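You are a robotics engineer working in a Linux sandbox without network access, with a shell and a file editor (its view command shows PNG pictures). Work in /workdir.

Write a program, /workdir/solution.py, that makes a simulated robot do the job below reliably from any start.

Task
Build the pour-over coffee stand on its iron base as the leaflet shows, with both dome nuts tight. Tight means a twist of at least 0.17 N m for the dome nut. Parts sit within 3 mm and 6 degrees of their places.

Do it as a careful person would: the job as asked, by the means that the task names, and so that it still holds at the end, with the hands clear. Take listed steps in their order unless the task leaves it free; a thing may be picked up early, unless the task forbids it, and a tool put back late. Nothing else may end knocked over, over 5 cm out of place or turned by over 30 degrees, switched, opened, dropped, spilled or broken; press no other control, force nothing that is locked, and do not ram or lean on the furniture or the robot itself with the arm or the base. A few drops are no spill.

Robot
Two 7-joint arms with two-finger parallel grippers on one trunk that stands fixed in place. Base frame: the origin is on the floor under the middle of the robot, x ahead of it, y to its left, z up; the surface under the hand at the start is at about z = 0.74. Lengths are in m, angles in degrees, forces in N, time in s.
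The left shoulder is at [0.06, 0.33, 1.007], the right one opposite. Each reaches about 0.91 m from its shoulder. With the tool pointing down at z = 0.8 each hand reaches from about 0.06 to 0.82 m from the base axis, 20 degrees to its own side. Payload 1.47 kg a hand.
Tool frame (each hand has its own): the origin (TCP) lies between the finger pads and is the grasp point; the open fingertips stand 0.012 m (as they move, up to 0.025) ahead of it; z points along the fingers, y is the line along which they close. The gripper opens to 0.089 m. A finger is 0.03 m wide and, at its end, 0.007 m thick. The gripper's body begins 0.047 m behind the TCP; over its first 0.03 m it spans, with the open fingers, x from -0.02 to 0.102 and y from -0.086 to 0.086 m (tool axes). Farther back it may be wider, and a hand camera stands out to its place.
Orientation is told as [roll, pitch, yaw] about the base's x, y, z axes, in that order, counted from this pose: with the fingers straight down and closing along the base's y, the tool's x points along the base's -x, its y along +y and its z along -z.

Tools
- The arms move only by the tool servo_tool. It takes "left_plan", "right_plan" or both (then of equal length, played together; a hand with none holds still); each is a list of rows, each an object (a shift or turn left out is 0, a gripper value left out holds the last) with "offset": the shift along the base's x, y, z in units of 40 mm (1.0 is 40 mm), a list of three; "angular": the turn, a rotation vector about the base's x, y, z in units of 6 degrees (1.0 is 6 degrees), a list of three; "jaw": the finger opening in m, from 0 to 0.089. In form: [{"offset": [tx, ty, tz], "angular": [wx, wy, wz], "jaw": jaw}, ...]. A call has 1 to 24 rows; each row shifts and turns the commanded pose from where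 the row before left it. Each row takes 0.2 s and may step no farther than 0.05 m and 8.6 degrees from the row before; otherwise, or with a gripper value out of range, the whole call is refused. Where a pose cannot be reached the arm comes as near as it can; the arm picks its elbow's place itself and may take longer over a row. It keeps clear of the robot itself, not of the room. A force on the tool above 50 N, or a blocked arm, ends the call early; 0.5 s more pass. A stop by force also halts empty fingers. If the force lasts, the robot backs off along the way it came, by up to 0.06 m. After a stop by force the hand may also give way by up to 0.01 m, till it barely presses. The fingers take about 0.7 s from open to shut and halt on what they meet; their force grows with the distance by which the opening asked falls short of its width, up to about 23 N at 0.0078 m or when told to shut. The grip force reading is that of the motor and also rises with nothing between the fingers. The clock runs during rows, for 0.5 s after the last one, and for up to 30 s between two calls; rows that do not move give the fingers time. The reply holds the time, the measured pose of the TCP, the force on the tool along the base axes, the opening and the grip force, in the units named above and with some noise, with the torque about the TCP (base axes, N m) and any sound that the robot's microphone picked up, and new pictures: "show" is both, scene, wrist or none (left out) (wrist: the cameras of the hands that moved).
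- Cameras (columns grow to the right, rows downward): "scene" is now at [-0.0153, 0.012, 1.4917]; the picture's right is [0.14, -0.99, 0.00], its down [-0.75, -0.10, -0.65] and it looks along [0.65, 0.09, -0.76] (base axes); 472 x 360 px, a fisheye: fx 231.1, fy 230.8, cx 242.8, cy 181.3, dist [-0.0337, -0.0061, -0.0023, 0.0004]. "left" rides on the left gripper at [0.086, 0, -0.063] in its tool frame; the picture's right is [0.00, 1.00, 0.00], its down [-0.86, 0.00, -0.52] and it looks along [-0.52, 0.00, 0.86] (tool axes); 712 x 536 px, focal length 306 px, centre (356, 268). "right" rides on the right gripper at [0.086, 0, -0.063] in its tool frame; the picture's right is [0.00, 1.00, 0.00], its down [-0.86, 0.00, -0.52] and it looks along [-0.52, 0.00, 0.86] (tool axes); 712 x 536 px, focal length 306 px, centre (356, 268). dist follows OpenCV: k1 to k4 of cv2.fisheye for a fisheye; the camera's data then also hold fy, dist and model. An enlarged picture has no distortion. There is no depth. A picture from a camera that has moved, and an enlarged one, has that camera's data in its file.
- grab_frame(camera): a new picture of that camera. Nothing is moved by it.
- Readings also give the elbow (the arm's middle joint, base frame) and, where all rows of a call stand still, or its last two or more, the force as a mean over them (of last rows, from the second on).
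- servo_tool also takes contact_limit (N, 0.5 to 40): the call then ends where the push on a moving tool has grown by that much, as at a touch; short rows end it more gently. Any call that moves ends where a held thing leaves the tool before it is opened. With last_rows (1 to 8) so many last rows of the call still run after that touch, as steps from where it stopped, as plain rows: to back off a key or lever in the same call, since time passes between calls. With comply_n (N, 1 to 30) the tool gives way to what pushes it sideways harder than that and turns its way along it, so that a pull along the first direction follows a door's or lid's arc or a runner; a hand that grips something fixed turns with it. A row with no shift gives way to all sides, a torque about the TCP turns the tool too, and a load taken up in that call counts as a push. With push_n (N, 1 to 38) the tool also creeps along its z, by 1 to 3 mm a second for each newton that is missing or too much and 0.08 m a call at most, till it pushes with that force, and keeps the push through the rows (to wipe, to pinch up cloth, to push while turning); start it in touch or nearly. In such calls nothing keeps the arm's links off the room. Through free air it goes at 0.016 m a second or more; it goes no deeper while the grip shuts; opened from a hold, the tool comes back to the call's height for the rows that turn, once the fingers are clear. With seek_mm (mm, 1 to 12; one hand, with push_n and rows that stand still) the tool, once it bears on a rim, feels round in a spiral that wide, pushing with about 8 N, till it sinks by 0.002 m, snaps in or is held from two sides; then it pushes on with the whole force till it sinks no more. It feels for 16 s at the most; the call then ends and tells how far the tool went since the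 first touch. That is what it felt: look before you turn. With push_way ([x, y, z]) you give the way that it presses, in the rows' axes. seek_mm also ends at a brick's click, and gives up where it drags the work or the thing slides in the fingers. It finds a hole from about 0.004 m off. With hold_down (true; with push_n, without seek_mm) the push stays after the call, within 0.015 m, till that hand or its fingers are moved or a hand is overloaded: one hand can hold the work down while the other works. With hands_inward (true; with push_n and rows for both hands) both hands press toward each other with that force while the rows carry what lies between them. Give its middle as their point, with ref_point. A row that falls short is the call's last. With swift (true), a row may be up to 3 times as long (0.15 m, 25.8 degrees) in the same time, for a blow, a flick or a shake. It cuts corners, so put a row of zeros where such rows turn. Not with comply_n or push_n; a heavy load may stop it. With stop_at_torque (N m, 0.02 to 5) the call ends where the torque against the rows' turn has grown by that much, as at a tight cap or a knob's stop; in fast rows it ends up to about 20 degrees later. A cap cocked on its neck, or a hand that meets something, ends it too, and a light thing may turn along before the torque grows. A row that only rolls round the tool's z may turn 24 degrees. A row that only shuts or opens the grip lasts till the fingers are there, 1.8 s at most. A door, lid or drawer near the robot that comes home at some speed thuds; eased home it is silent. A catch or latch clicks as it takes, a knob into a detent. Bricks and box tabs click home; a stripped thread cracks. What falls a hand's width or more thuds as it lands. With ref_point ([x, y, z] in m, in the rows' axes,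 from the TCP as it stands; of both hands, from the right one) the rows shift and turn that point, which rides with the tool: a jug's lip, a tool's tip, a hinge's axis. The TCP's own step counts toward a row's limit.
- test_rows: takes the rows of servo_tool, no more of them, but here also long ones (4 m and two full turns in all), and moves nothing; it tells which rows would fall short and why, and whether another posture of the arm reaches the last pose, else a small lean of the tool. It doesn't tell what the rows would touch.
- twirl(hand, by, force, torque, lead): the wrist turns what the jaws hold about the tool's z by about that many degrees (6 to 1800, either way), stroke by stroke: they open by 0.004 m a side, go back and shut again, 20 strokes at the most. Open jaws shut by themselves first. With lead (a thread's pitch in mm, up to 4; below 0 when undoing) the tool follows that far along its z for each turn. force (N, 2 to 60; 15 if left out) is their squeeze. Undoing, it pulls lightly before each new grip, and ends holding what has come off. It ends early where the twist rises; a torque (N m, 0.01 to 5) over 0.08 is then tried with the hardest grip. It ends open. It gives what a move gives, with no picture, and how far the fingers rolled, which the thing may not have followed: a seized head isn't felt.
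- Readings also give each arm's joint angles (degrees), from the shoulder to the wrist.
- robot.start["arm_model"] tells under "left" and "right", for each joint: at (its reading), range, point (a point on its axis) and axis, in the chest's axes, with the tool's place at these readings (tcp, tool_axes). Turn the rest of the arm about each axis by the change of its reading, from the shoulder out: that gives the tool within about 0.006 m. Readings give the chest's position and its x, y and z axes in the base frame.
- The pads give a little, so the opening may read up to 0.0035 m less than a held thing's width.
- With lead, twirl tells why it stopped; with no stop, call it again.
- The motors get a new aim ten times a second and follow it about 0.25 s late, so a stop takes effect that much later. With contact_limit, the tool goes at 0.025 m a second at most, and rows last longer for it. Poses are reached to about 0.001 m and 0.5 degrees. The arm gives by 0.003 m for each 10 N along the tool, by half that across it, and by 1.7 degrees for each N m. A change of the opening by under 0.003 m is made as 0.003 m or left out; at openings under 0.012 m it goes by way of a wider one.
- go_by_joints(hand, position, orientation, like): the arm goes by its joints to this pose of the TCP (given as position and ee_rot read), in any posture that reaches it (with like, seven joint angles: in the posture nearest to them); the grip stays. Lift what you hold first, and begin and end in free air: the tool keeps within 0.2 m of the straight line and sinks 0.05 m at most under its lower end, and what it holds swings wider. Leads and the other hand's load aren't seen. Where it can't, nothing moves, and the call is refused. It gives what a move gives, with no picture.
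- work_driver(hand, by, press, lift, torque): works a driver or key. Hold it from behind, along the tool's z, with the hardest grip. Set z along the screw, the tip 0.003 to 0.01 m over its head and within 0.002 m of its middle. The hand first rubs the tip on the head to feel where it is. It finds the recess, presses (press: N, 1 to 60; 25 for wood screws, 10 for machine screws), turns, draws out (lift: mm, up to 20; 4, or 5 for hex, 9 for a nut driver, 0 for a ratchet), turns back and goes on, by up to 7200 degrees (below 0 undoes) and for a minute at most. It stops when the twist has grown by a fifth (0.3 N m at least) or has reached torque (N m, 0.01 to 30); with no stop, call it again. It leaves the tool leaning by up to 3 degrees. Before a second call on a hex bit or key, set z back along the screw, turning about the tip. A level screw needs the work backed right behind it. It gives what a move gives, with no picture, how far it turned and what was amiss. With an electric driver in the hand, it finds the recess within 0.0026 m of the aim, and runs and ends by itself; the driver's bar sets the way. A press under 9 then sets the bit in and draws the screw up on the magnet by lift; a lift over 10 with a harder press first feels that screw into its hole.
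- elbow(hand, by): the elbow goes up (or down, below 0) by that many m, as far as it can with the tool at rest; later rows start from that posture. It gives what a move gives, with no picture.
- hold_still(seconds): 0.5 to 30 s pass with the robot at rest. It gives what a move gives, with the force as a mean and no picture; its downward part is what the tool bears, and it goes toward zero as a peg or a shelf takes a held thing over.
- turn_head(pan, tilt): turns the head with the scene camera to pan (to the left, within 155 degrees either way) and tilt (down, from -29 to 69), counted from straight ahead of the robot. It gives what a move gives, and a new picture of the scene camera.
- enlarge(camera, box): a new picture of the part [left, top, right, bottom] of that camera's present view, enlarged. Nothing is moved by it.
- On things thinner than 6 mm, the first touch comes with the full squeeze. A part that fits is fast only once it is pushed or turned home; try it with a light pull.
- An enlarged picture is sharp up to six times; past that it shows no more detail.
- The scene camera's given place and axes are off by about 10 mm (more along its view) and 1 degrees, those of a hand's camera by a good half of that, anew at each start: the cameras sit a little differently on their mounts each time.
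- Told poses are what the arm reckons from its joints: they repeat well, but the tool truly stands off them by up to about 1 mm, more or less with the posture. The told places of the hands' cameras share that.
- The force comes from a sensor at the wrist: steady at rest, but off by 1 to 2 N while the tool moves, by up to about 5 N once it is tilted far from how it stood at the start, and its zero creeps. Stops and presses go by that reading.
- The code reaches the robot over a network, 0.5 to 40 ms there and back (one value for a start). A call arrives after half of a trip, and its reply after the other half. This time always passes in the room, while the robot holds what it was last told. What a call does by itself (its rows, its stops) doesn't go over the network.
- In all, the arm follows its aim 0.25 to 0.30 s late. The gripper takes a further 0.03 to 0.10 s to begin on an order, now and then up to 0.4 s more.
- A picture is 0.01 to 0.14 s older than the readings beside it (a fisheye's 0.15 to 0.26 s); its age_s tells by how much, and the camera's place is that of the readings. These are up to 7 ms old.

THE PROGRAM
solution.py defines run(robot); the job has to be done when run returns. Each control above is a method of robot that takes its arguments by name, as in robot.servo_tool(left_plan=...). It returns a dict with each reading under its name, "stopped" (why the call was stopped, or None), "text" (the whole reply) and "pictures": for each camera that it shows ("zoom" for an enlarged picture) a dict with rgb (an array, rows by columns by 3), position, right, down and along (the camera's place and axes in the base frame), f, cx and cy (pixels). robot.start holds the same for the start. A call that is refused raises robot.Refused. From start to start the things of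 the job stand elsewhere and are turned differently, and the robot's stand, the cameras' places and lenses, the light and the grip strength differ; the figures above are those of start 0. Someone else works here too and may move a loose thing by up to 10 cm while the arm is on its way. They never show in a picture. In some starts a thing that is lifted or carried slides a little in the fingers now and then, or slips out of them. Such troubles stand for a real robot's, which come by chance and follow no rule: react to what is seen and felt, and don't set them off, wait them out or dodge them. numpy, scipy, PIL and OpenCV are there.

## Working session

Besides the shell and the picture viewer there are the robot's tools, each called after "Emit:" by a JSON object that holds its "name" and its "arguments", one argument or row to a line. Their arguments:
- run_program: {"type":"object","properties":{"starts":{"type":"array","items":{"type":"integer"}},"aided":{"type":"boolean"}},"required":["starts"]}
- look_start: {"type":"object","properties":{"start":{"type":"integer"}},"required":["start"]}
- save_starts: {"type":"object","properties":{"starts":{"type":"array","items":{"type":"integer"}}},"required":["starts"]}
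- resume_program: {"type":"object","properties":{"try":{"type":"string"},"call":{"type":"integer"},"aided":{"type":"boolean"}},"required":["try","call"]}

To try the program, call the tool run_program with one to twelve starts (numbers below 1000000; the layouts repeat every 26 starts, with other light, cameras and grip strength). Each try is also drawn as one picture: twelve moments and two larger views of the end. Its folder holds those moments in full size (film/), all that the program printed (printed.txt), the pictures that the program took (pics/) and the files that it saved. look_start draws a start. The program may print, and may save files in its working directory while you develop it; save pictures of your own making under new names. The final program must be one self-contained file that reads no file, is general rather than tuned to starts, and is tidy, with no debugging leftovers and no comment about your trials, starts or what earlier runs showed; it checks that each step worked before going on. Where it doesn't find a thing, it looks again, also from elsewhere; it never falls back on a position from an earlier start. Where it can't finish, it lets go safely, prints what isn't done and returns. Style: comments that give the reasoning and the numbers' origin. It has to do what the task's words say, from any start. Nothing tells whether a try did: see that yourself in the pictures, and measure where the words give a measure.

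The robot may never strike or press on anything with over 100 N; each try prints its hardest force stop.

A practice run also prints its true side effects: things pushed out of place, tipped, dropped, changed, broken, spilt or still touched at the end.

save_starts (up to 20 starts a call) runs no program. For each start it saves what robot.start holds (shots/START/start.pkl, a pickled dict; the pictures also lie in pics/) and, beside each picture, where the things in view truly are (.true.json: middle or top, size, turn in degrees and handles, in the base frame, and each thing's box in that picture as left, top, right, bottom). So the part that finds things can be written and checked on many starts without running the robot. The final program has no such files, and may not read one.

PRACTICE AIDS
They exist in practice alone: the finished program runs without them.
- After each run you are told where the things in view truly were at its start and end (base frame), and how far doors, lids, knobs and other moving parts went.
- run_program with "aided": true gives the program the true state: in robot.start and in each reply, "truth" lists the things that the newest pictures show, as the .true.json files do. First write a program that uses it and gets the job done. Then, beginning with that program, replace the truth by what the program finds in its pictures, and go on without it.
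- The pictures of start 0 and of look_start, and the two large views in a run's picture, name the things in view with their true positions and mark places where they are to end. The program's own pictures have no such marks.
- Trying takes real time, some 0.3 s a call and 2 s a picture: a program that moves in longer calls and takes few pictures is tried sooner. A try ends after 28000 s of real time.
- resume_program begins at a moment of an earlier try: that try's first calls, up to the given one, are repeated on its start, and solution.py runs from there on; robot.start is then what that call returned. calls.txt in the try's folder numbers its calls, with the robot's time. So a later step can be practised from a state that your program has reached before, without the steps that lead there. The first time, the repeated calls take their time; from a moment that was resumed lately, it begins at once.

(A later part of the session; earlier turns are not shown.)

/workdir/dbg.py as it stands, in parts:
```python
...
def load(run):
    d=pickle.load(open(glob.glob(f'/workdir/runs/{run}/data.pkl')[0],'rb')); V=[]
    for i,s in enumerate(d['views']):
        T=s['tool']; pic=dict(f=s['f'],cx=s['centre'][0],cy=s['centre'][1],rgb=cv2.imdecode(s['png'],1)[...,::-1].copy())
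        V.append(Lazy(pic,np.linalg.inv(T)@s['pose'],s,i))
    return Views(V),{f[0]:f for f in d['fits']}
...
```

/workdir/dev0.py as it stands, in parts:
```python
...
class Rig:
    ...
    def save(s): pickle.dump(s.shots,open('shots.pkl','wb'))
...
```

View /tmp/m.png

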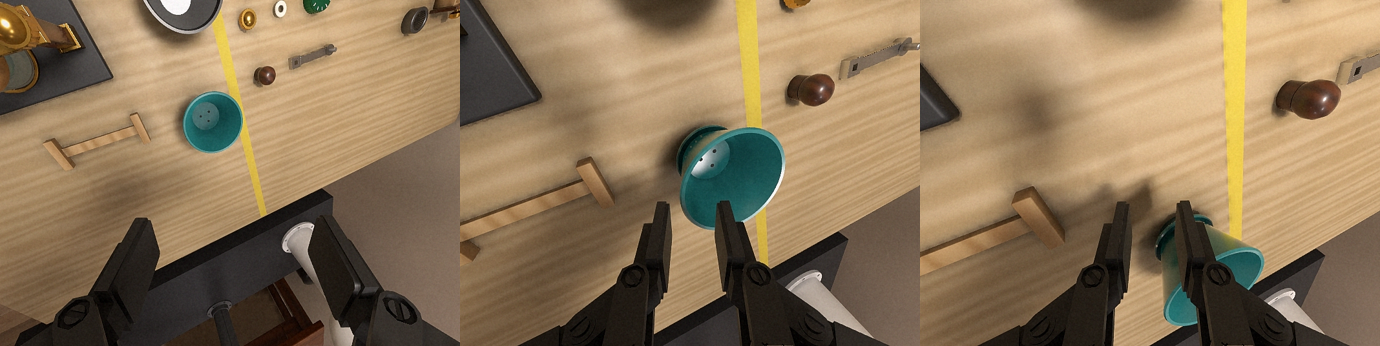

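Emit:
{"name": "run_program", "arguments": {
  "starts": [84567,106001,117013,128027,139039,150053]
}}

```text
start 84567: the program ran to its end; ended at 802 s after 342 calls; force stops 0; side effects: none; picture: runs/048_start84567/film.png
truly, at the start (base frame, m): iron stand base middle [0.664, -0.007, 0.759], turned -81.0 degrees; walnut post middle [0.775, 0.09, 0.814], turned -90.0 degrees; walnut post middle [0.775, 0.03, 0.814], turned -90.0 degrees; glass beaker middle [0.648, 0.193, 0.786], turned 128.0 degrees; brass bridge middle [0.535, 0.091, 0.758], turned -91.0 degrees; teal dripper middle [0.473, -0.203, 0.773], turned -26.0 degrees; mesh filter middle [0.714, -0.176, 0.772], turned -3.0 degrees; dome nut middle [0.589, 0.294, 0.75], turned -97.0 degrees; dome nut middle [0.728, 0.269, 0.75], turned 87.0 degrees; crank grip middle [0.565, -0.288, 0.758], turned -90.0 degrees; bridge rest middle [0.535, 0.091, 0.747], turned -91.0 degrees; crank nut middle [0.645, -0.278, 0.749], turned -90.0 degrees; crank spacer middle [0.645, -0.335, 0.744], turned -90.0 degrees; mill crank middle [0.565, -0.391, 0.751], turned -90.0 degrees; red tape gun middle [0.569, 0.454, 0.769], turned 10.0 degrees; spoked bearing ring middle [0.725, -0.298, 0.75], turned -90.0 degrees
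truly, at the end (base frame, m): iron stand base middle [0.664, -0.007, 0.759], turned -81.0 degrees; walnut post middle [0.676, -0.082, 0.82], turned -83.0 degrees; walnut post middle [0.652, 0.068, 0.82], turned -83.0 degrees; glass beaker middle [0.665, -0.007, 0.8], turned 93.0 degrees; brass bridge middle [0.664, -0.008, 0.87], turned -81.0 degrees; teal dripper middle [0.663, -0.007, 0.895], turned 11.0 degrees; mesh filter middle [0.663, -0.007, 0.91], turned -41.0 degrees; dome nut middle [0.652, 0.068, 0.884], turned -81.0 degrees; dome nut middle [0.676, -0.082, 0.884], turned 10.0 degrees; brown carton back bottom flap middle [0.436, 0.67, 0.751], turned to 0.0 degrees (shut 90.0, open 0.0); brown carton back wall middle [0.525, 0.67, 0.751], turned to 178.0 degrees (shut 90.0, open 0.0); brown carton front bottom flap middle [0.436, 0.81, 0.742], turned to 0.0 degrees (shut 90.0, open 0.0); ring burr middle [0.56, -0.628, 0.75], turned -90.0 degrees; brown carton left bottom flap middle [0.44, 0.84, 0.748], turned to 0.0 degrees (shut 90.0, open 0.0); grounds drawer middle [0.597, -0.725, 0.762], turned -90.0 degrees; brown carton back top flap middle [0.614, 0.67, 0.751], turned to 0.0 degrees (shut 90.0, open 0.0)
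truly, parts that move: brown carton back bottom flap turns from 90 (shut) to 0 (open) degrees: 0 at the start, 0 to 0 on the way, 0 at the end; brown carton right bottom flap turns from 90 (shut) to 0 (open) degrees: -0 at the start, -0 to -0 on the way, -0 at the end; brown carton back wall turns from 90 (shut) to 0 (open) degrees: 178 at the start, 178 to 178 on the way, 178 at the end; brown carton right wall turns from 90 (shut) to 0 (open) degrees: 2 at the start, 2 to 2 on the way, 2 at the end; brown carton front bottom flap turns from 90 (shut) to 0 (open) degrees: 0 at the start, 0 to 0 on the way, 0 at the end; brown carton left bottom flap turns from 90 (shut) to 0 (open) degrees: 0 at the start, 0 to 0 on the way, 0 at the end; brown carton right top flap turns from 90 (shut) to 0 (open) degrees: -0 at the start, -0 to -0 on the way, -0 at the end; brown carton back top flap turns from 90 (shut) to 0 (open) degrees: 0 at the start, 0 to 0 on the way, 0 at the end
The stand is built.

start 106001: the program ran to its end; ended at 729 s after 308 calls; force stops 0; side effects: none; picture: runs/048_start106001/film.png
truly, at the start (base frame, m): iron stand base middle [0.653, 0.02, 0.759], turned -96.0 degrees; walnut post middle [0.757, 0.073, 0.814], turned -89.0 degrees; walnut post middle [0.758, 0.013, 0.814], turned -89.0 degrees; glass beaker middle [0.669, 0.267, 0.786], turned 60.0 degrees; brass bridge middle [0.542, 0.015, 0.758], turned -90.0 degrees; teal dripper middle [0.605, -0.165, 0.773], turned 149.0 degrees; mesh filter middle [0.747, -0.187, 0.772], turned -83.0 degrees; dome nut middle [0.55, 0.134, 0.75], turned -146.0 degrees; dome nut middle [0.459, -0.033, 0.75], turned 72.0 degrees; crank grip middle [0.565, -0.288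, 0.758], turned -90.0 degrees; bridge rest middle [0.542, 0.015, 0.747], turned -90.0 degrees; crank nut middle [0.645, -0.278, 0.749], turned -90.0 degrees; mill crank middle [0.565, -0.391, 0.751], turned -90.0 degrees; crank spacer middle [0.645, -0.335, 0.744], turned -90.0 degrees; grind setting ring middle [0.645, -0.4, 0.75], turned -90.0 degrees; spoked bearing ring middle [0.725, -0.298, 0.75], turned -90.0 degrees
truly, at the end (base frame, m): iron stand base middle [0.653, 0.02, 0.759], turned -96.0 degrees; walnut post middle [0.645, -0.056, 0.82], turned -8.0 degrees; walnut post middle [0.661, 0.095, 0.82], turned -98.0 degrees; glass beaker middle [0.653, 0.02, 0.8], turned -6.0 degrees; brass bridge middle [0.654, 0.02, 0.87], turned -96.0 degrees; teal dripper middle [0.653, 0.02, 0.895], turned 173.0 degrees; mesh filter middle [0.653, 0.02, 0.91], turned -58.0 degrees; dome nut middle [0.645, -0.056, 0.884], turned 169.0 degrees; dome nut middle [0.661, 0.095, 0.884], turned 71.0 degrees; brown carton back bottom flap middle [0.436, 0.67, 0.751], turned to 0.0 degrees (shut 90.0, open 0.0); brown carton back wall middle [0.525, 0.67, 0.751], turned to 178.0 degrees (shut 90.0, open 0.0); brown carton front bottom flap middle [0.436, 0.81, 0.742], turned to 0.0 degrees (shut 90.0, open 0.0); ring burr middle [0.56, -0.628, 0.75], turned -90.0 degrees; brown carton left bottom flap middle [0.44, 0.84, 0.748], turned to 0.0 degrees (shut 90.0, open 0.0); grounds drawer middle [0.597, -0.725, 0.762], turned -90.0 degrees; brown carton back top flap middle [0.614, 0.67, 0.751], turned to 0.0 degrees (shut 90.0, open 0.0)
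truly, parts that move: brown carton back bottom flap turns from 90 (shut) to 0 (open) degrees: 0 at the start, 0 to 0 on the way, 0 at the end; brown carton right bottom flap turns from 90 (shut) to 0 (open) degrees: -0 at the start, -0 to -0 on the way, -0 at the end; brown carton back wall turns from 90 (shut) to 0 (open) degrees: 178 at the start, 178 to 178 on the way, 178 at the end; brown carton front bottom flap turns from 90 (shut) to 0 (open) degrees: 0 at the start, 0 to 0 on the way, 0 at the end; brown carton left bottom flap turns from 90 (shut) to 0 (open) degrees: 0 at the start, 0 to 0 on the way, 0 at the end; brown carton right top flap turns from 90 (shut) to 0 (open) degrees: -0 at the start, -0 to -0 on the way, -0 at the end; brown carton right wall turns from 90 (shut) to 0 (open) degrees: 2 at the start, 2 to 2 on the way, 2 at the end; brown carton back top flap turns from 90 (shut) to 0 (open) degrees: 0 at the start, 0 to 0 on the way, 0 at the end
The stand is built.

start 117013: the program ran to its end; ended at 936 s after 430 calls; force stops 0; side effects: none; picture: runs/048_start117013/film.png
truly, at the start (base frame, m): iron stand base middle [0.657, -0.002, 0.759], turned -89.0 degrees; walnut post middle [0.768, 0.123, 0.814], turned -99.0 degrees; walnut post middle [0.758, 0.063, 0.814], turned -99.0 degrees; glass beaker middle [0.488, 0.191, 0.786], turned -158.0 degrees; brass bridge middle [0.5, -0.006, 0.758], turned -66.0 degrees; teal dripper middle [0.525, -0.19, 0.773], turned 167.0 degrees; mesh filter middle [0.734, -0.183, 0.772], turned 35.0 degrees; dome nut middle [0.626, 0.264, 0.75], turned -7.0 degrees; dome nut middle [0.609, 0.174, 0.75], turned -94.0 degrees; crank grip middle [0.565, -0.288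, 0.758], turned -90.0 degrees; bridge rest middle [0.5, -0.006, 0.747], turned -66.0 degrees; mill crank middle [0.565, -0.391, 0.751], turned -90.0 degrees; crank nut middle [0.645, -0.278, 0.749], turned -90.0 degrees; crank spacer middle [0.645, -0.335, 0.744], turned -90.0 degrees; red tape gun middle [0.569, 0.454, 0.769], turned 10.0 degrees; grind setting ring middle [0.645, -0.4, 0.75], turned -90.0 degrees
truly, at the end (base frame, m): iron stand base middle [0.657, -0.002, 0.759], turned -89.0 degrees; walnut post middle [0.656, 0.074, 0.82], turned -91.0 degrees; walnut post middle [0.658, -0.078, 0.82], turned -91.0 degrees; glass beaker middle [0.656, -0.002, 0.8], turned 159.0 degrees; brass bridge middle [0.657, -0.002, 0.87], turned -89.0 degrees; teal dripper middle [0.656, -0.003, 0.895], turned -133.0 degrees; mesh filter middle [0.657, -0.002, 0.91], turned 81.0 degrees; dome nut middle [0.656, 0.074, 0.884], turned -59.0 degrees; dome nut middle [0.658, -0.078, 0.884], turned -161.0 degrees; brown carton back bottom flap middle [0.436, 0.67, 0.751], turned to 0.0 degrees (shut 90.0, open 0.0); brown carton back wall middle [0.525, 0.67, 0.751], turned to 178.0 degrees (shut 90.0, open 0.0); brown carton front bottom flap middle [0.436, 0.81, 0.742], turned to 0.0 degrees (shut 90.0, open 0.0); ring burr middle [0.56, -0.628, 0.75], turned -90.0 degrees; brown carton left bottom flap middle [0.44, 0.84, 0.748], turned to 0.0 degrees (shut 90.0, open 0.0); grounds drawer middle [0.597, -0.725, 0.762], turned -90.0 degrees; brown carton back top flap middle [0.614, 0.67, 0.751], turned to 0.0 degrees (shut 90.0, open 0.0)
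truly, parts that move: brown carton back bottom flap turns from 90 (shut) to 0 (open) degrees: 0 at the start, 0 to 0 on the way, 0 at the end; brown carton right bottom flap turns from 90 (shut) to 0 (open) degrees: -0 at the start, -0 to -0 on the way, -0 at the end; brown carton back wall turns from 90 (shut) to 0 (open) degrees: 178 at the start, 178 to 178 on the way, 178 at the end; brown carton right wall turns from 90 (shut) to 0 (open) degrees: 2 at the start, 2 to 2 on the way, 2 at the end; brown carton front bottom flap turns from 90 (shut) to 0 (open) degrees: 0 at the start, 0 to 0 on the way, 0 at the end; brown carton left bottom flap turns from 90 (shut) to 0 (open) degrees: 0 at the start, 0 to 0 on the way, 0 at the end; brown carton back top flap turns from 90 (shut) to 0 (open) degrees: 0 at the start, 0 to 0 on the way, 0 at the end; brown carton right top flap turns from 90 (shut) to 0 (open) degrees: -0 at the start, -0 to -0 on the way, -0 at the end
Fitting the nut: a part slipped out of the right hand.
Fitting the nut: a part slipped out of the right hand.
The stand is built.

start 128027: the program ran to its end; ended at 742 s after 313 calls; force stops 0; side effects: none; picture: runs/048_start128027/film.png
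truly, at the start (base frame, m): iron stand base middle [0.665, 0.0, 0.759], turned -90.0 degrees; walnut post middle [0.776, 0.13, 0.814], turned -89.0 degrees; walnut post middle [0.777, 0.07, 0.814], turned -89.0 degrees; glass beaker middle [0.578, 0.195, 0.786], turned 95.0 degrees; brass bridge middle [0.515, -0.002, 0.758], turned -57.0 degrees; teal dripper middle [0.45, -0.16, 0.773], turned 178.0 degrees; mesh filter middle [0.688, -0.184, 0.772], turned -16.0 degrees; dome nut middle [0.456, 0.178, 0.75], turned 22.0 degrees; dome nut middle [0.692, 0.15, 0.75], turned 24.0 degrees; crank grip middle [0.565, -0.288, 0.758], turned -90.0 degrees; crank nut middle [0.645, -0.278, 0.749], turned -90.0 degrees; crank spacer middle [0.645, -0.335, 0.744], turned -90.0 degrees; mill crank middle [0.565, -0.391, 0.751], turned -90.0 degrees; grind setting ring middle [0.645, -0.4, 0.75], turned -90.0 degrees; bridge rest middle [0.515, -0.002, 0.747], turned -57.0 degrees; spoked bearing ring middle [0.725, -0.298, 0.75], turned -90.0 degrees
truly, at the end (base frame, m): iron stand base middle [0.665, 0.0, 0.759], turned -90.0 degrees; walnut post middle [0.665, 0.076, 0.82], turned -92.0 degrees; walnut post middle [0.665, -0.076, 0.82], turned -91.0 degrees; glass beaker middle [0.665, 0.0, 0.8], turned 49.0 degrees; brass bridge middle [0.665, 0.001, 0.87], turned -90.0 degrees; teal dripper middle [0.664, 0.001, 0.895], turned -138.0 degrees; mesh filter middle [0.664, 0.002, 0.91], turned -31.0 degrees; dome nut middle [0.665, -0.076, 0.884], turned -17.0 degrees; dome nut middle [0.665, 0.076, 0.884], turned 1.0 degrees; brown carton back bottom flap middle [0.436, 0.67, 0.751], turned to 0.0 degrees (shut 90.0, open 0.0); brown carton back wall middle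 [0.525, 0.67, 0.751], turned to 178.0 degrees (shut 90.0, open 0.0); brown carton front bottom flap middle [0.436, 0.81, 0.742], turned to 0.0 degrees (shut 90.0, open 0.0); ring burr middle [0.56, -0.628, 0.75], turned -90.0 degrees; brown carton left bottom flap middle [0.44, 0.84, 0.748], turned to 0.0 degrees (shut 90.0, open 0.0); grounds drawer middle [0.597, -0.725, 0.762], turned -90.0 degrees; brown carton back top flap middle [0.614, 0.67, 0.751], turned to 0.0 degrees (shut 90.0, open 0.0)
truly, parts that move: brown carton back bottom flap turns from 90 (shut) to 0 (open) degrees: 0 at the start, 0 to 0 on the way, 0 at the end; brown carton right bottom flap turns from 90 (shut) to 0 (open) degrees: -0 at the start, -0 to -0 on the way, -0 at the end; brown carton back wall turns from 90 (shut) to 0 (open) degrees: 178 at the start, 178 to 178 on the way, 178 at the end; brown carton right wall turns from 90 (shut) to 0 (open) degrees: 2 at the start, 2 to 2 on the way, 2 at the end; brown carton front bottom flap turns from 90 (shut) to 0 (open) degrees: 0 at the start, 0 to 0 on the way, 0 at the end; brown carton left bottom flap turns from 90 (shut) to 0 (open) degrees: 0 at the start, 0 to 0 on the way, 0 at the end; brown carton back top flap turns from 90 (shut) to 0 (open) degrees: 0 at the start, 0 to 0 on the way, 0 at the end
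The stand is built.

start 139039: the program ran to its end; ended at 1310 s after 957 calls; force stops 0; side effects: none; picture: runs/048_start139039/film.png
truly, at the start (base frame, m): iron stand base middle [0.659, -0.036, 0.759], turned -95.0 degrees; walnut post middle [0.778, 0.051, 0.814], turned -94.0 degrees; walnut post middle [0.774, -0.009, 0.814], turned -94.0 degrees; glass beaker middle [0.63, 0.198, 0.786], turned 29.0 degrees; brass bridge middle [0.521, -0.021, 0.758], turned -100.0 degrees; teal dripper middle [0.597, -0.234, 0.773], turned -171.0 degrees; mesh filter middle [0.756, -0.209, 0.772], turned -84.0 degrees; dome nut middle [0.496, 0.24, 0.75], turned -30.0 degrees; dome nut middle [0.39, 0.062, 0.75], turned -130.0 degrees; bridge rest middle [0.521, -0.021, 0.747], turned -100.0 degrees; crank grip middle [0.565, -0.338, 0.758], turned -90.0 degrees; crank nut middle [0.645, -0.328, 0.749], turned -90.0 degrees; mill crank middle [0.565, -0.441, 0.751], turned -90.0 degrees; red tape gun middle [0.569, 0.404, 0.769], turned 10.0 degrees; crank spacer middle [0.645, -0.385, 0.744], turned -90.0 degrees; grind setting ring middle [0.645, -0.45, 0.75], turned -90.0 degrees
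truly, at the end (base frame, m): iron stand base middle [0.659, -0.036, 0.759], turned -95.0 degrees; walnut post middle [0.652, -0.116, 0.844], turned -88.0 degrees; walnut post middle [0.666, 0.041, 0.82], turned -95.0 degrees; glass beaker middle [0.658, -0.036, 0.8], turned -21.0 degrees; brass bridge middle [0.663, -0.032, 0.882], turned -94.0 degrees; teal dripper middle [0.597, -0.234, 0.773], turned -171.0 degrees; mesh filter middle [0.756, -0.209, 0.772], turned -84.0 degrees; dome nut middle [0.47, -0.177, 0.75], turned -75.0 degrees; dome nut middle [0.606, -0.188, 0.752], turned -94.0 degrees; brown carton back bottom flap middle [0.436, 0.62, 0.751], turned to 0.0 degrees (shut 90.0, open 0.0); brown carton right bottom flap middle [0.44, 0.59, 0.744], turned to -0.0 degrees (shut 90.0, open 0.0); brown carton front bottom flap middle [0.436, 0.76, 0.742], turned to 0.0 degrees (shut 90.0, open 0.0); brown carton back wall middle [0.525, 0.62, 0.751], turned to 178.0 degrees (shut 90.0, open 0.0); brown carton left bottom flap middle [0.44, 0.79, 0.748], turned to 0.0 degrees (shut 90.0, open 0.0); brown carton right wall middle [0.525, 0.59, 0.744], turned to 2.0 degrees (shut 90.0, open 0.0); ring burr middle [0.56, -0.678, 0.75], turned -90.0 degrees
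truly, parts that move: brown carton back bottom flap turns from 90 (shut) to 0 (open) degrees: 0 at the start, 0 to 0 on the way, 0 at the end; brown carton right bottom flap turns from 90 (shut) to 0 (open) degrees: -0 at the start, -0 to -0 on the way, -0 at the end; brown carton front bottom flap turns from 90 (shut) to 0 (open) degrees: 0 at the start, 0 to 0 on the way, 0 at the end; brown carton back wall turns from 90 (shut) to 0 (open) degrees: 178 at the start, 178 to 178 on the way, 178 at the end; brown carton left bottom flap turns from 90 (shut) to 0 (open) degrees: 0 at the start, 0 to 0 on the way, 0 at the end; brown carton right wall turns from 90 (shut) to 0 (open) degrees: 2 at the start, 2 to 2 on the way, 2 at the end; brown carton right top flap turns from 90 (shut) to 0 (open) degrees: -0 at the start, -0 to -0 on the way, -0 at the end; brown carton back top flap turns from 90 (shut) to 0 (open) degrees: 0 at the start, 0 to 0 on the way, 0 at the end
Fitting the nut: the right arm ended 3 mm from its aim.
Fitting the nut: the right arm ended 3 mm from its aim.
Fitting the nut: the bridge is not where it was.
Fitting the nut: the bridge is not where it was.
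Fitting the nut: the bridge is not where it was.
Fitting the nut: the bridge is not where it was.
Fitting the nut: the bridge is not where it was.
Fitting the nut: the bridge is not where it was.
Fitting the nut: the bridge is not where it was.
Fitting the nut: the bridge is not where it was.
Fitting the nut: the bridge is not where it was.
Fitting the nut: the bridge is not where it was.
Fitting the nut: the bridge is not where it was.
Fitting the nut: a part slipped out of the right hand.
Fitting the nut: the bridge is not where it was.
Giving up: the nut could not be fitted.
Not in place: dripper, filter, nut, nut.

start 150053: the program ran to its end; ended at 763 s after 310 calls; force stops 0; side effects: none; picture: runs/048_start150053/film.png
truly, at the start (base frame, m): iron stand base middle [0.663, 0.022, 0.759], turned -86.0 degrees; walnut post middle [0.763, 0.017, 0.814], turned -90.0 degrees; walnut post middle [0.763, -0.043, 0.814], turned -90.0 degrees; glass beaker middle [0.491, 0.196, 0.786], turned -43.0 degrees; brass bridge middle [0.553, 0.031, 0.758], turned -89.0 degrees; teal dripper middle [0.609, -0.163, 0.773], turned -144.0 degrees; mesh filter middle [0.751, -0.197, 0.772], turned -102.0 degrees; dome nut middle [0.449, 0.073, 0.75], turned -108.0 degrees; dome nut middle [0.393, 0.169, 0.75], turned -114.0 degrees; crank grip middle [0.565, -0.288, 0.758], turned -90.0 degrees; crank nut middle [0.645, -0.278, 0.749], turned -90.0 degrees; crank spacer middle [0.645, -0.335, 0.744], turned -90.0 degrees; spoked bearing ring middle [0.725, -0.298, 0.75], turned -90.0 degrees; grind setting ring middle [0.645, -0.4, 0.75], turned -90.0 degrees; mill crank middle [0.565, -0.391, 0.751], turned -90.0 degrees; bridge rest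 middle [0.553, 0.031, 0.747], turned -89.0 degrees
truly, at the end (base frame, m): iron stand base middle [0.663, 0.022, 0.759], turned -86.0 degrees; walnut post middle [0.658, 0.098, 0.82], turned -89.0 degrees; walnut post middle [0.668, -0.054, 0.82], turned -88.0 degrees; glass beaker middle [0.663, 0.022, 0.8], turned -85.0 degrees; brass bridge middle [0.662, 0.022, 0.87], turned -86.0 degrees; teal dripper middle [0.662, 0.022, 0.895], turned -124.0 degrees; mesh filter middle [0.661, 0.023, 0.91], turned -82.0 degrees; dome nut middle [0.668, -0.054, 0.884], turned -159.0 degrees; dome nut middle [0.658, 0.098, 0.884], turned -134.0 degrees; brown carton back bottom flap middle [0.436, 0.67, 0.751], turned to 0.0 degrees (shut 90.0, open 0.0); brown carton back wall middle [0.525, 0.67, 0.751], turned to 178.0 degrees (shut 90.0, open 0.0); brown carton front bottom flap middle [0.436, 0.81, 0.742], turned to 0.0 degrees (shut 90.0, open 0.0); ring burr middle [0.56, -0.628, 0.75], turned -90.0 degrees; brown carton left bottom flap middle [0.44, 0.84, 0.748], turned to 0.0 degrees (shut 90.0, open 0.0); grounds drawer middle [0.597, -0.725, 0.762], turned -90.0 degrees; brown carton back top flap middle [0.614, 0.67, 0.751], turned to 0.0 degrees (shut 90.0, open 0.0)
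truly, parts that move: brown carton back bottom flap turns from 90 (shut) to 0 (open) degrees: 0 at the start, 0 to 0 on the way, 0 at the end; brown carton back wall turns from 90 (shut) to 0 (open) degrees: 178 at the start, 178 to 178 on the way, 178 at the end; brown carton front bottom flap turns from 90 (shut) to 0 (open) degrees: 0 at the start, 0 to 0 on the way, 0 at the end; brown carton left bottom flap turns from 90 (shut) to 0 (open) degrees: 0 at the start, 0 to 0 on the way, 0 at the end; brown carton back top flap turns from 90 (shut) to 0 (open) degrees: 0 at the start, 0 to 0 on the way, 0 at the end; brown carton right bottom flap turns from 90 (shut) to 0 (open) degrees: -0 at the start, -0 to -0 on the way, -0 at the end; brown carton right wall turns from 90 (shut) to 0 (open) degrees: 2 at the start, 2 to 2 on the way, 2 at the end
The stand is built.
```

```bash
cd /workdir; rm -rf runs/045_*/pics runs/048_start{84567,106001,117013,128027,150053}/pics; awk '$1>=150 && $1<=330 {printf "%s %s %s; ", $1,$2,substr($4,1,5)}' runs/048_start139039/calls.txt; echo; ls runs/048_start139039/pics | grep -v json | sed -n 45,125p | tr '\n' ' '
```

```text
150 206.1 servo; 151 207.0 servo; 152 208.8 servo; 153 208.8 grab_; 154 210.7 servo; 155 212.5 servo; 156 213.9 servo; 157 216.1 servo; 158 217.2 servo; 159 217.2 grab_; 160 218.4 servo; 161 224.4 servo; 162 225.1 servo; 163 226.3 servo; 164 227.4 servo; 165 228.2 servo; 166 229.6 servo; 167 231.9 go_by; 168 233.0 servo; 169 233.0 grab_; 170 233.0 enlar; 171 238.9 go_by; 172 239.7 servo; 173 239.7 grab_; 174 242.2 servo; 175 242.2 grab_; 176 242.3 enlar; 177 243.4 servo; 178 244.6 servo; 179 246.3 servo; 180 246.3 grab_; 181 247.5 servo; 182 249.3 servo; 183 250.9 servo; 184 255.9 servo; 185 257.1 servo; 186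 257.1 grab_; 187 257.1 enlar; 188 258.3 servo; 189 261.6 servo; 190 262.6 servo; 191 264.1 servo; 192 265.3 servo; 193 268.3 servo; 194 269.4 servo; 195 272.3 servo; 196 275.9 servo; 197 278.3 servo; 198 278.3 grab_; 199 279.5 servo; 200 282.0 servo; 201 283.2 servo; 202 284.4 servo; 203 285.1 servo; 204 287.3 servo; 205 291.1 go_by; 206 292.5 servo; 207 292.5 grab_; 208 294.9 go_by; 209 295.9 servo; 210 295.9 grab_; 211 298.2 go_by; 212 299.2 servo; 213 299.2 grab_; 214 300.7 go_by; 215 301.7 servo; 216 301.7 grab_; 217 303.4 go_by; 218 304.4 servo; 219 304.4 grab_; 220 306.1 go_by; 221 307.0 servo; 222 307.0 grab_; 223 309.3 go_by; 224 313.1 go_by; 225 314.0 servo; 226 314.0 grab_; 227 316.5 go_by; 228 317.4 servo; 229 317.4 grab_; 230 319.8 go_by; 231 320.8 servo; 232 320.8 grab_; 233 322.3 go_by; 234 323.2 servo; 235 323.2 grab_; 236 324.9 go_by; 237 325.9 servo; 238 325.9 grab_; 239 327.5 go_by; 240 328.5 servo; 241 328.5 grab_; 242 333.3 go_by; 243 336.2 go_by; 244 338.8 servo; 245 338.8 grab_; 246 338.8 enlar; 247 340.0 servo; 248 341.1 servo; 249 343.7 servo; 250 343.7 grab_; 251 344.9 servo; 252 346.7 servo; 253 348.3 servo; 254 352.0 servo; 255 353.2 servo; 256 353.2 grab_; 257 353.2 enlar; 258 356.2 servo; 259 359.8 servo; 260 361.9 servo; 261 361.9 grab_; 262 363.1 servo; 263 366.1 servo; 264 367.3 servo; 265 368.4 servo; 266 369.2 servo; 267 371.4 servo; 268 375.1 go_by; 269 376.9 servo; 270 376.9 grab_; 271 379.4 go_by; 272 380.3 servo; 273 380.3 grab_; 274 382.7 go_by; 275 383.6 servo; 276 383.7 grab_; 277 385.2 go_by; 278 386.1 servo; 279 386.1 grab_; 280 387.8 go_by; 281 388.8 servo; 282 388.8 grab_; 283 390.4 go_by; 284 391.4 servo; 285 391.4 grab_; 286 393.6 go_by; 287 397.4 go_by; 288 398.4 servo; 289 398.4 grab_; 290 400.8 go_by; 291 401.8 servo; 292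 401.8 grab_; 293 404.1 go_by; 294 405.1 servo; 295 405.1 grab_; 296 406.6 go_by; 297 407.6 servo; 298 407.6 grab_; 299 409.3 go_by; 300 410.2 servo; 301 410.2 grab_; 302 411.9 go_by; 303 412.8 servo; 304 412.8 grab_; 305 418.5 go_by; 306 421.4 go_by; 307 424.7 servo; 308 424.8 grab_; 309 424.8 enlar; 310 426.0 servo; 311 427.1 servo; 312 428.9 servo; 313 428.9 grab_; 314 430.3 servo; 315 432.1 servo; 316 433.7 servo; 317 437.2 servo; 318 438.4 servo; 319 438.4 grab_; 320 438.4 enlar; 321 441.4 servo; 322 445.1 servo; 323 447.2 servo; 324 447.2 grab_; 325 448.6 servo; 326 451.6 servo; 327 452.7 servo; 328 453.9 servo; 329 454.6 servo; 330 456.8 servo; 
175_right.png 176_zoom.png 180_right.png 187_right.png 198_right.png 199_zoom.png 203_right.png 205_right.png 206_zoom.png 210_right.png 217_right.png 218_zoom.png 230_right.png 240_right.png 243_right.png 246_right.png 250_right.png 253_right.png 256_right.png 260_left.png 264_left.png 267_left.png 270_left.png 273_left.png 276_left.png 281_right.png 282_zoom.png 286_right.png 292_right.png 293_zoom.png 298_right.png 308_right.png 311_right.png 314_right.png 317_right.png 320_right.png 323_right.png 328_left.png 331_left.png 334_left.png 337_left.png 340_left.png 343_left.png 348_right.png 349_zoom.png 353_right.png 359_right.png 360_zoom.png 365_right.png 374_right.png 378_right.png 381_right.png 384_right.png 387_right.png 390_right.png 394_left.png 397_left.png 401_left.png 404_left.png 407_left.png 410_left.png 414_right.png 415_zoom.png 419_right.png 426_right.png 427_zoom.png 431_right.png 441_right.png 444_right.png 447_right.png 450_right.png 453_right.png 456_right.png 460_left.png 463_left.png 467_left.png 470_left.png 473_left.png 476_left.png 480_right.png 481_zoom.png 
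```

View /workdir/runs/048_start139039/film.png

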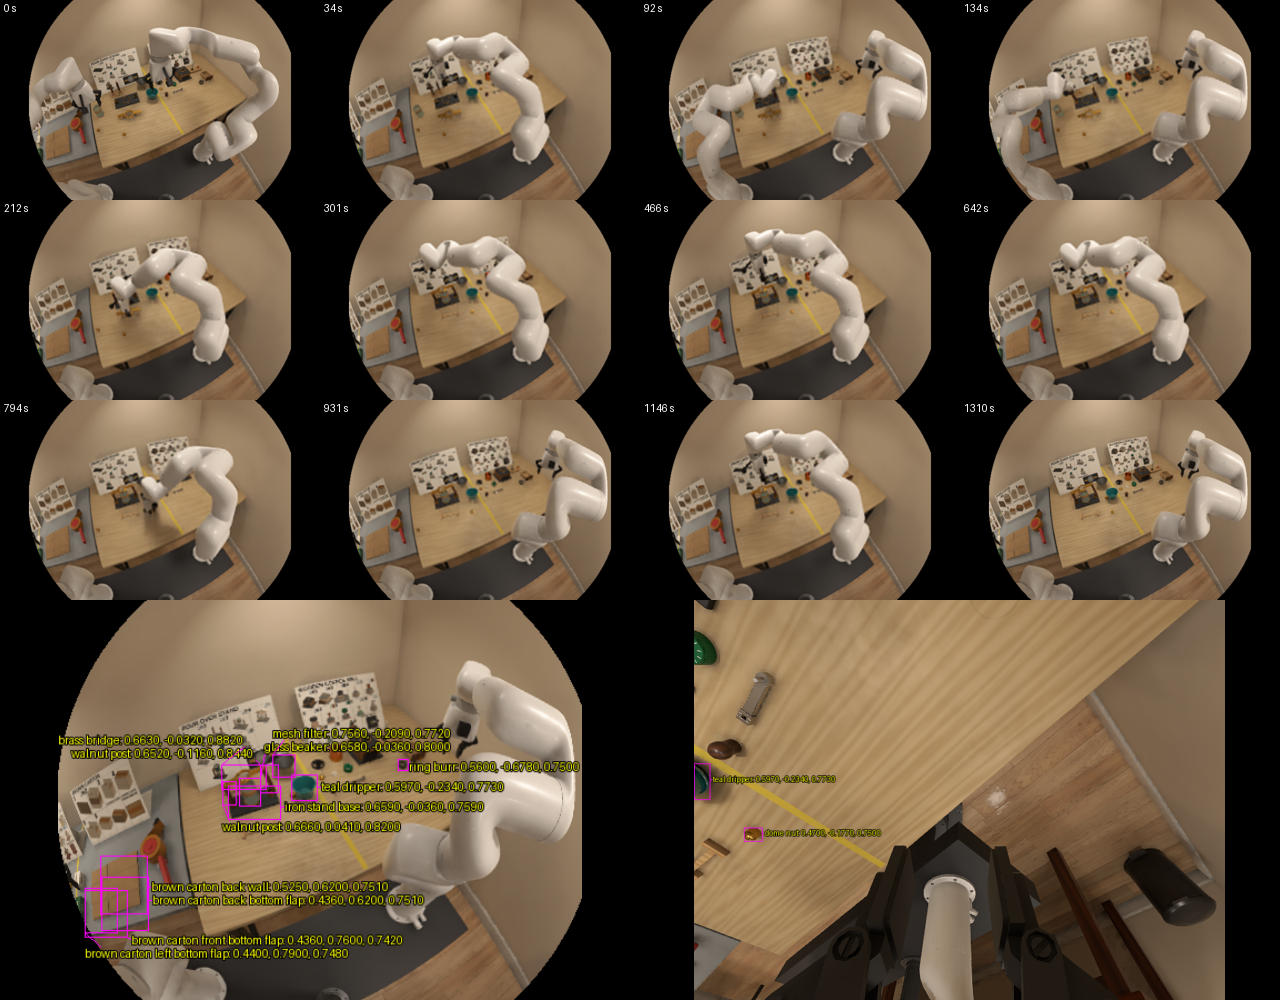

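```bash
cd /workdir && python3 - <<'E'
from PIL import Image,ImageDraw
import json
d='runs/048_start139039/pics/'
n=['198_right','217_right','218_zoom','230_right','246_right','292_right','293_zoom','314_right','360_zoom']
W,H=500,376
im=Image.new('RGB',(3*W,3*H))
for i,k in enumerate(n):
    a=Image.open(d+k+'.png').convert('RGB').resize((W,H)); ImageDraw.Draw(a).text((5,5),k,fill=(255,0,0)); im.paste(a,((i%3)*W,(i//3)*H))
    j=json.load(open(d+k+'.json')); print(k,j['position'],j['along'])
im.save('/tmp/m.png')
E
cat > solution.py <<'E'
def run(robot):
    s=robot.start
    print('\n'.join(l for l in s['text'].split('\n') if not l.startswith(('left','chest','head'))))
    r=robot.grab_frame(camera='scene')
    for t in r.get('truth') or []:
        if any(k in t['name'] for k in ('walnut','dome','brass bridge')): print(t['name'],t['centre'],t['yaw'],t['tilt'])
E
```

```text
198_right [0.4844, -0.0055, 1.0825] [0.5077, -0.0893, -0.857]
217_right [0.6919, -0.1571, 0.9905] [-0.3397, 0.3891, -0.8563]
218_zoom [0.6919, -0.1571, 0.9904] [-0.3397, 0.3891, -0.8563]
230_right [0.5498, -0.1542, 0.8566] [-0.482, -0.1334, -0.866]
246_right [0.7053, -0.1593, 1.0824] [-0.5169, 0.0004, -0.856]
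292_right [0.6911, -0.1585, 0.9912] [-0.3348, 0.3887, -0.8584]
293_zoom [0.6911, -0.1585, 0.9912] [-0.3348, 0.3887, -0.8584]
314_right [0.7056, -0.1594, 1.0828] [-0.5154, -0.0006, -0.857]
360_zoom [0.6899, -0.1576, 0.9901] [-0.3372, 0.3953, -0.8545]
```

View /tmp/m.png

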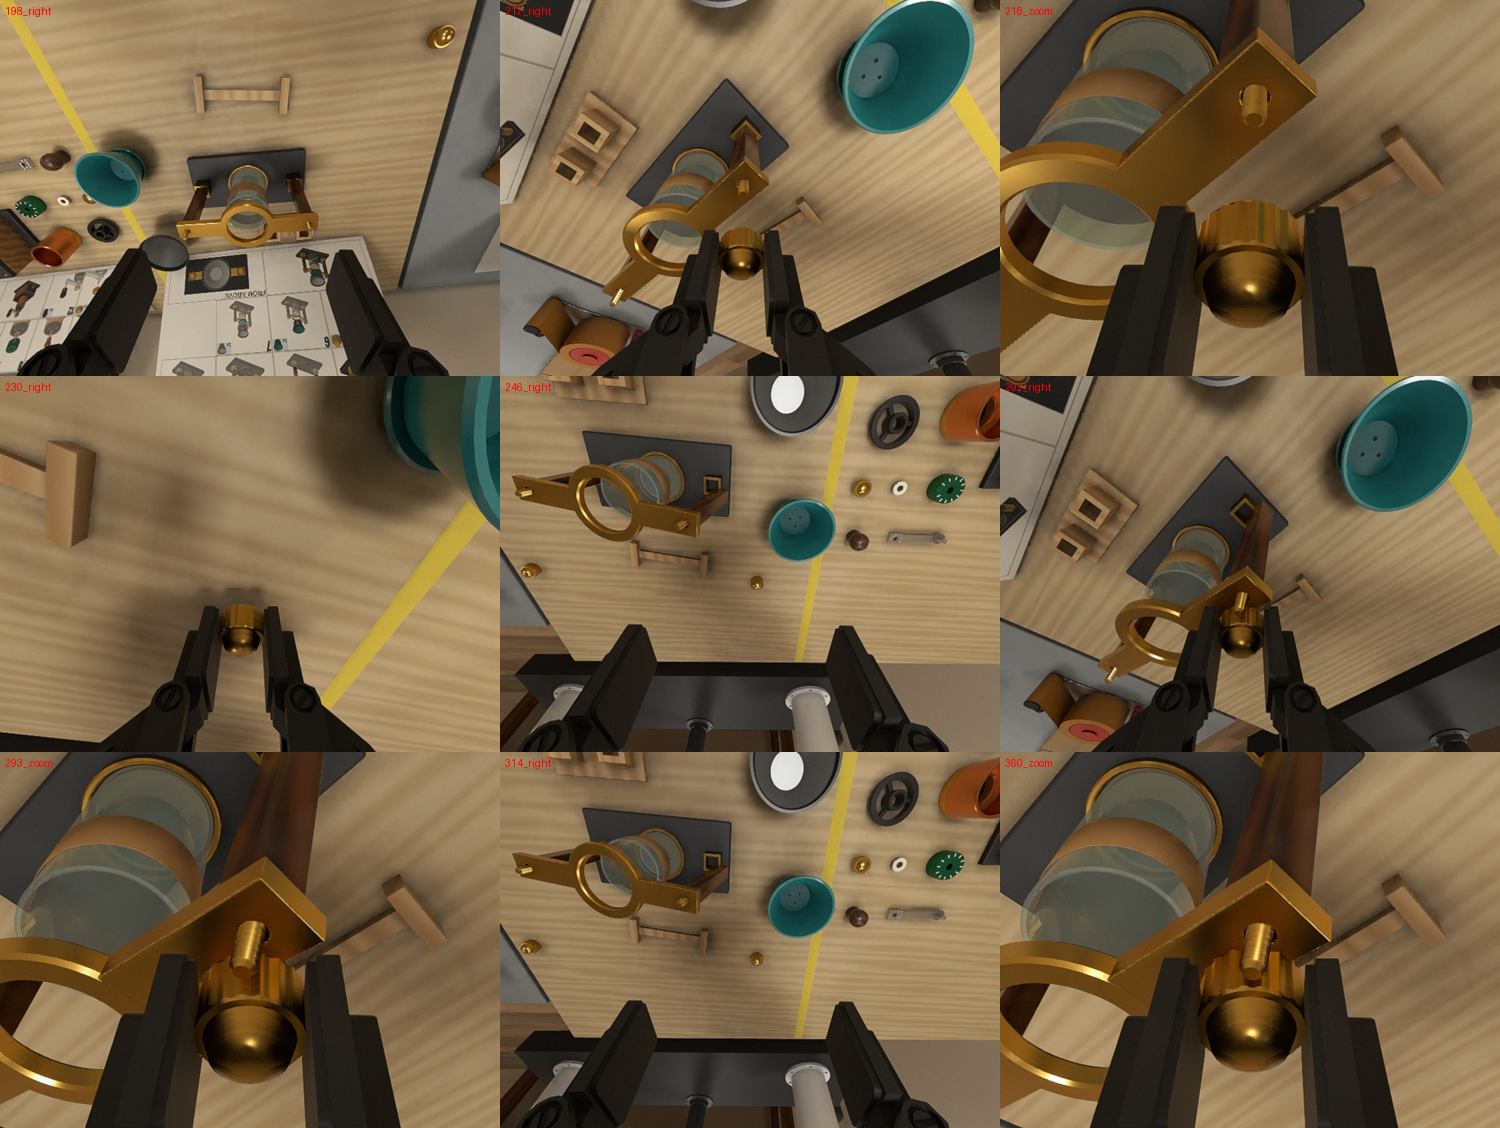

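Emit:
{"name": "resume_program", "arguments": {
  "try": "048_start139039",
  "call": 189,
  "aided": true
}}

```text
start 139039: the program ran to its end; ended at 262 s after 1 calls; force stops 0; side effects: po nut1 is still touched; picture: runs/049_start139039/film.png
truly, at the start (base frame, m): iron stand base middle [0.659, -0.036, 0.759], turned -95.0 degrees; walnut post middle [0.778, 0.051, 0.814], turned -94.0 degrees; walnut post middle [0.774, -0.009, 0.814], turned -94.0 degrees; glass beaker middle [0.63, 0.198, 0.786], turned 29.0 degrees; brass bridge middle [0.521, -0.021, 0.758], turned -100.0 degrees; teal dripper middle [0.597, -0.234, 0.773], turned -171.0 degrees; mesh filter middle [0.756, -0.209, 0.772], turned -84.0 degrees; dome nut middle [0.496, 0.24, 0.75], turned -30.0 degrees; dome nut middle [0.39, 0.062, 0.75], turned -130.0 degrees; bridge rest middle [0.521, -0.021, 0.747], turned -100.0 degrees; crank grip middle [0.565, -0.338, 0.758], turned -90.0 degrees; crank nut middle [0.645, -0.328, 0.749], turned -90.0 degrees; mill crank middle [0.565, -0.441, 0.751], turned -90.0 degrees; red tape gun middle [0.569, 0.404, 0.769], turned 10.0 degrees; crank spacer middle [0.645, -0.385, 0.744], turned -90.0 degrees; grind setting ring middle [0.645, -0.45, 0.75], turned -90.0 degrees
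truly, at the end (base frame, m): iron stand base middle [0.659, -0.036, 0.759], turned -95.0 degrees; walnut post middle [0.652, -0.112, 0.824], turned -95.0 degrees; walnut post middle [0.664, 0.039, 0.82], turned -95.0 degrees; glass beaker middle [0.658, -0.036, 0.8], turned -21.0 degrees; brass bridge middle [0.657, -0.036, 0.872], turned -95.0 degrees; teal dripper middle [0.597, -0.234, 0.773], turned -171.0 degrees; mesh filter middle [0.756, -0.209, 0.772], turned -84.0 degrees; dome nut middle [0.496, 0.24, 0.75], turned -30.0 degrees; dome nut middle [0.651, -0.111, 0.895], turned 131.0 degrees; bridge rest middle [0.521, -0.021, 0.747], turned -100.0 degrees; post holder middle [0.776, 0.021, 0.756], turned -94.0 degrees; crank grip middle [0.565, -0.338, 0.758], turned -90.0 degrees; leaflet middle [0.922, -0.037, 0.873], turned -91.0 degrees; spoked bearing ring middle [0.725, -0.348, 0.75], turned -90.0 degrees; brown carton back bottom flap middle [0.436, 0.62, 0.751], turned to 0.0 degrees (shut 90.0, open 0.0); crank spacer middle [0.645, -0.385, 0.744], turned -90.0 degrees
truly, parts that move: brown carton back bottom flap turns from 90 (shut) to 0 (open) degrees: 0 at the start, 0 to 0 on the way, 0 at the end; brown carton right bottom flap turns from 90 (shut) to 0 (open) degrees: -0 at the start, -0 to -0 on the way, -0 at the end; brown carton front bottom flap turns from 90 (shut) to 0 (open) degrees: 0 at the start, 0 to 0 on the way, 0 at the end; brown carton back wall turns from 90 (shut) to 0 (open) degrees: 178 at the start, 178 to 178 on the way, 178 at the end; brown carton left bottom flap turns from 90 (shut) to 0 (open) degrees: 0 at the start, 0 to 0 on the way, 0 at the end; brown carton right wall turns from 90 (shut) to 0 (open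) degrees: 2 at the start, 2 to 2 on the way, 2 at the end; brown carton right top flap turns from 90 (shut) to 0 (open) degrees: -0 at the start, -0 to -0 on the way, -0 at the end
time: 261.6
right_position: [0.6502, -0.1104, 0.9128]
right_ee_rot: [0.5, 0.9, 130.1]
right_ft_force: [-0.5, 0.1, -2.4]
right_ft_torque: [0.1, 0.0, 0.0]
right_grip_width: 0.0241
right_grip_force: 28.4
right_joint angles: [27.0, 34.6, -8.8, 78.2, 4.2, 67.8, 68.1]
right_elbow: [0.2501, -0.2421, 1.2191]
right joints allow a turn about the tool's z of: [120.0, -260.0]
stopped in row 14 (right hand): the force on the tool changed by as much as was asked; the commanded pose now lies on the row's line, as far along as the tool got
walnut post [0.652, -0.112, 0.824] -95.0 1
walnut post [0.664, 0.039, 0.82] -95.0 0
brass bridge [0.657, -0.036, 0.872] -95.0 2
dome nut [0.496, 0.24, 0.75] -30.0 0
dome nut [0.651, -0.111, 0.895] 131.0 1
```

Emit:
{"name": "resume_program", "arguments": {
  "try": "048_start139039",
  "call": 191,
  "aided": true
}}

```text
start 139039: the program ran to its end; ended at 264 s after 1 calls; force stops 0; side effects: po nut1 is still touched; picture: runs/050_start139039/film.png
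truly, at the start (base frame, m): iron stand base middle [0.659, -0.036, 0.759], turned -95.0 degrees; walnut post middle [0.778, 0.051, 0.814], turned -94.0 degrees; walnut post middle [0.774, -0.009, 0.814], turned -94.0 degrees; glass beaker middle [0.63, 0.198, 0.786], turned 29.0 degrees; brass bridge middle [0.521, -0.021, 0.758], turned -100.0 degrees; teal dripper middle [0.597, -0.234, 0.773], turned -171.0 degrees; mesh filter middle [0.756, -0.209, 0.772], turned -84.0 degrees; dome nut middle [0.496, 0.24, 0.75], turned -30.0 degrees; dome nut middle [0.39, 0.062, 0.75], turned -130.0 degrees; bridge rest middle [0.521, -0.021, 0.747], turned -100.0 degrees; crank grip middle [0.565, -0.338, 0.758], turned -90.0 degrees; crank nut middle [0.645, -0.328, 0.749], turned -90.0 degrees; mill crank middle [0.565, -0.441, 0.751], turned -90.0 degrees; red tape gun middle [0.569, 0.404, 0.769], turned 10.0 degrees; crank spacer middle [0.645, -0.385, 0.744], turned -90.0 degrees; grind setting ring middle [0.645, -0.45, 0.75], turned -90.0 degrees
truly, at the end (base frame, m): iron stand base middle [0.659, -0.036, 0.759], turned -95.0 degrees; walnut post middle [0.643, -0.107, 0.843], turned -97.0 degrees; walnut post middle [0.665, 0.043, 0.82], turned -95.0 degrees; glass beaker middle [0.658, -0.036, 0.8], turned -21.0 degrees; brass bridge middle [0.651, -0.026, 0.882], turned -101.0 degrees; teal dripper middle [0.597, -0.234, 0.773], turned -171.0 degrees; mesh filter middle [0.756, -0.209, 0.772], turned -84.0 degrees; dome nut middle [0.496, 0.24, 0.75], turned -30.0 degrees; dome nut middle [0.635, -0.096, 0.912], turned 130.0 degrees; bridge rest middle [0.521, -0.021, 0.747], turned -100.0 degrees; post holder middle [0.776, 0.021, 0.756], turned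 -94.0 degrees; crank grip middle [0.565, -0.338, 0.758], turned -90.0 degrees; leaflet middle [0.922, -0.037, 0.873], turned -91.0 degrees; brown carton back bottom flap middle [0.436, 0.62, 0.751], turned to 0.0 degrees (shut 90.0, open 0.0); spoked bearing ring middle [0.725, -0.348, 0.75], turned -90.0 degrees; brown carton front bottom flap middle [0.436, 0.76, 0.742], turned to 0.0 degrees (shut 90.0, open 0.0)
truly, parts that move: brown carton back bottom flap turns from 90 (shut) to 0 (open) degrees: 0 at the start, 0 to 0 on the way, 0 at the end; brown carton front bottom flap turns from 90 (shut) to 0 (open) degrees: 0 at the start, 0 to 0 on the way, 0 at the end
time: 264.1
right_position: [0.6345, -0.0956, 0.931]
right_ee_rot: [0.7, 1.6, 129.7]
right_ft_force: [-0.6, -6.3, -1.2]
right_mean force: [-0.47, -6.34, -1.44]
right_ft_torque: [-0.2, 0.0, -0.03]
right_grip_width: 0.0238
right_grip_force: 27.6
right_joint angles: [29.3, 31.9, -8.8, 79.5, 3.1, 69.2, 70.9]
right_elbow: [0.2369, -0.2403, 1.2281]
right joints allow a turn about the tool's z of: [110.0, -260.0]
walnut post [0.643, -0.107, 0.843] -97.0 11
walnut post [0.665, 0.043, 0.82] -95.0 4
brass bridge [0.651, -0.026, 0.882] -101.0 10
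dome nut [0.496, 0.24, 0.75] -30.0 0
dome nut [0.635, -0.096, 0.912] 130.0 11
```

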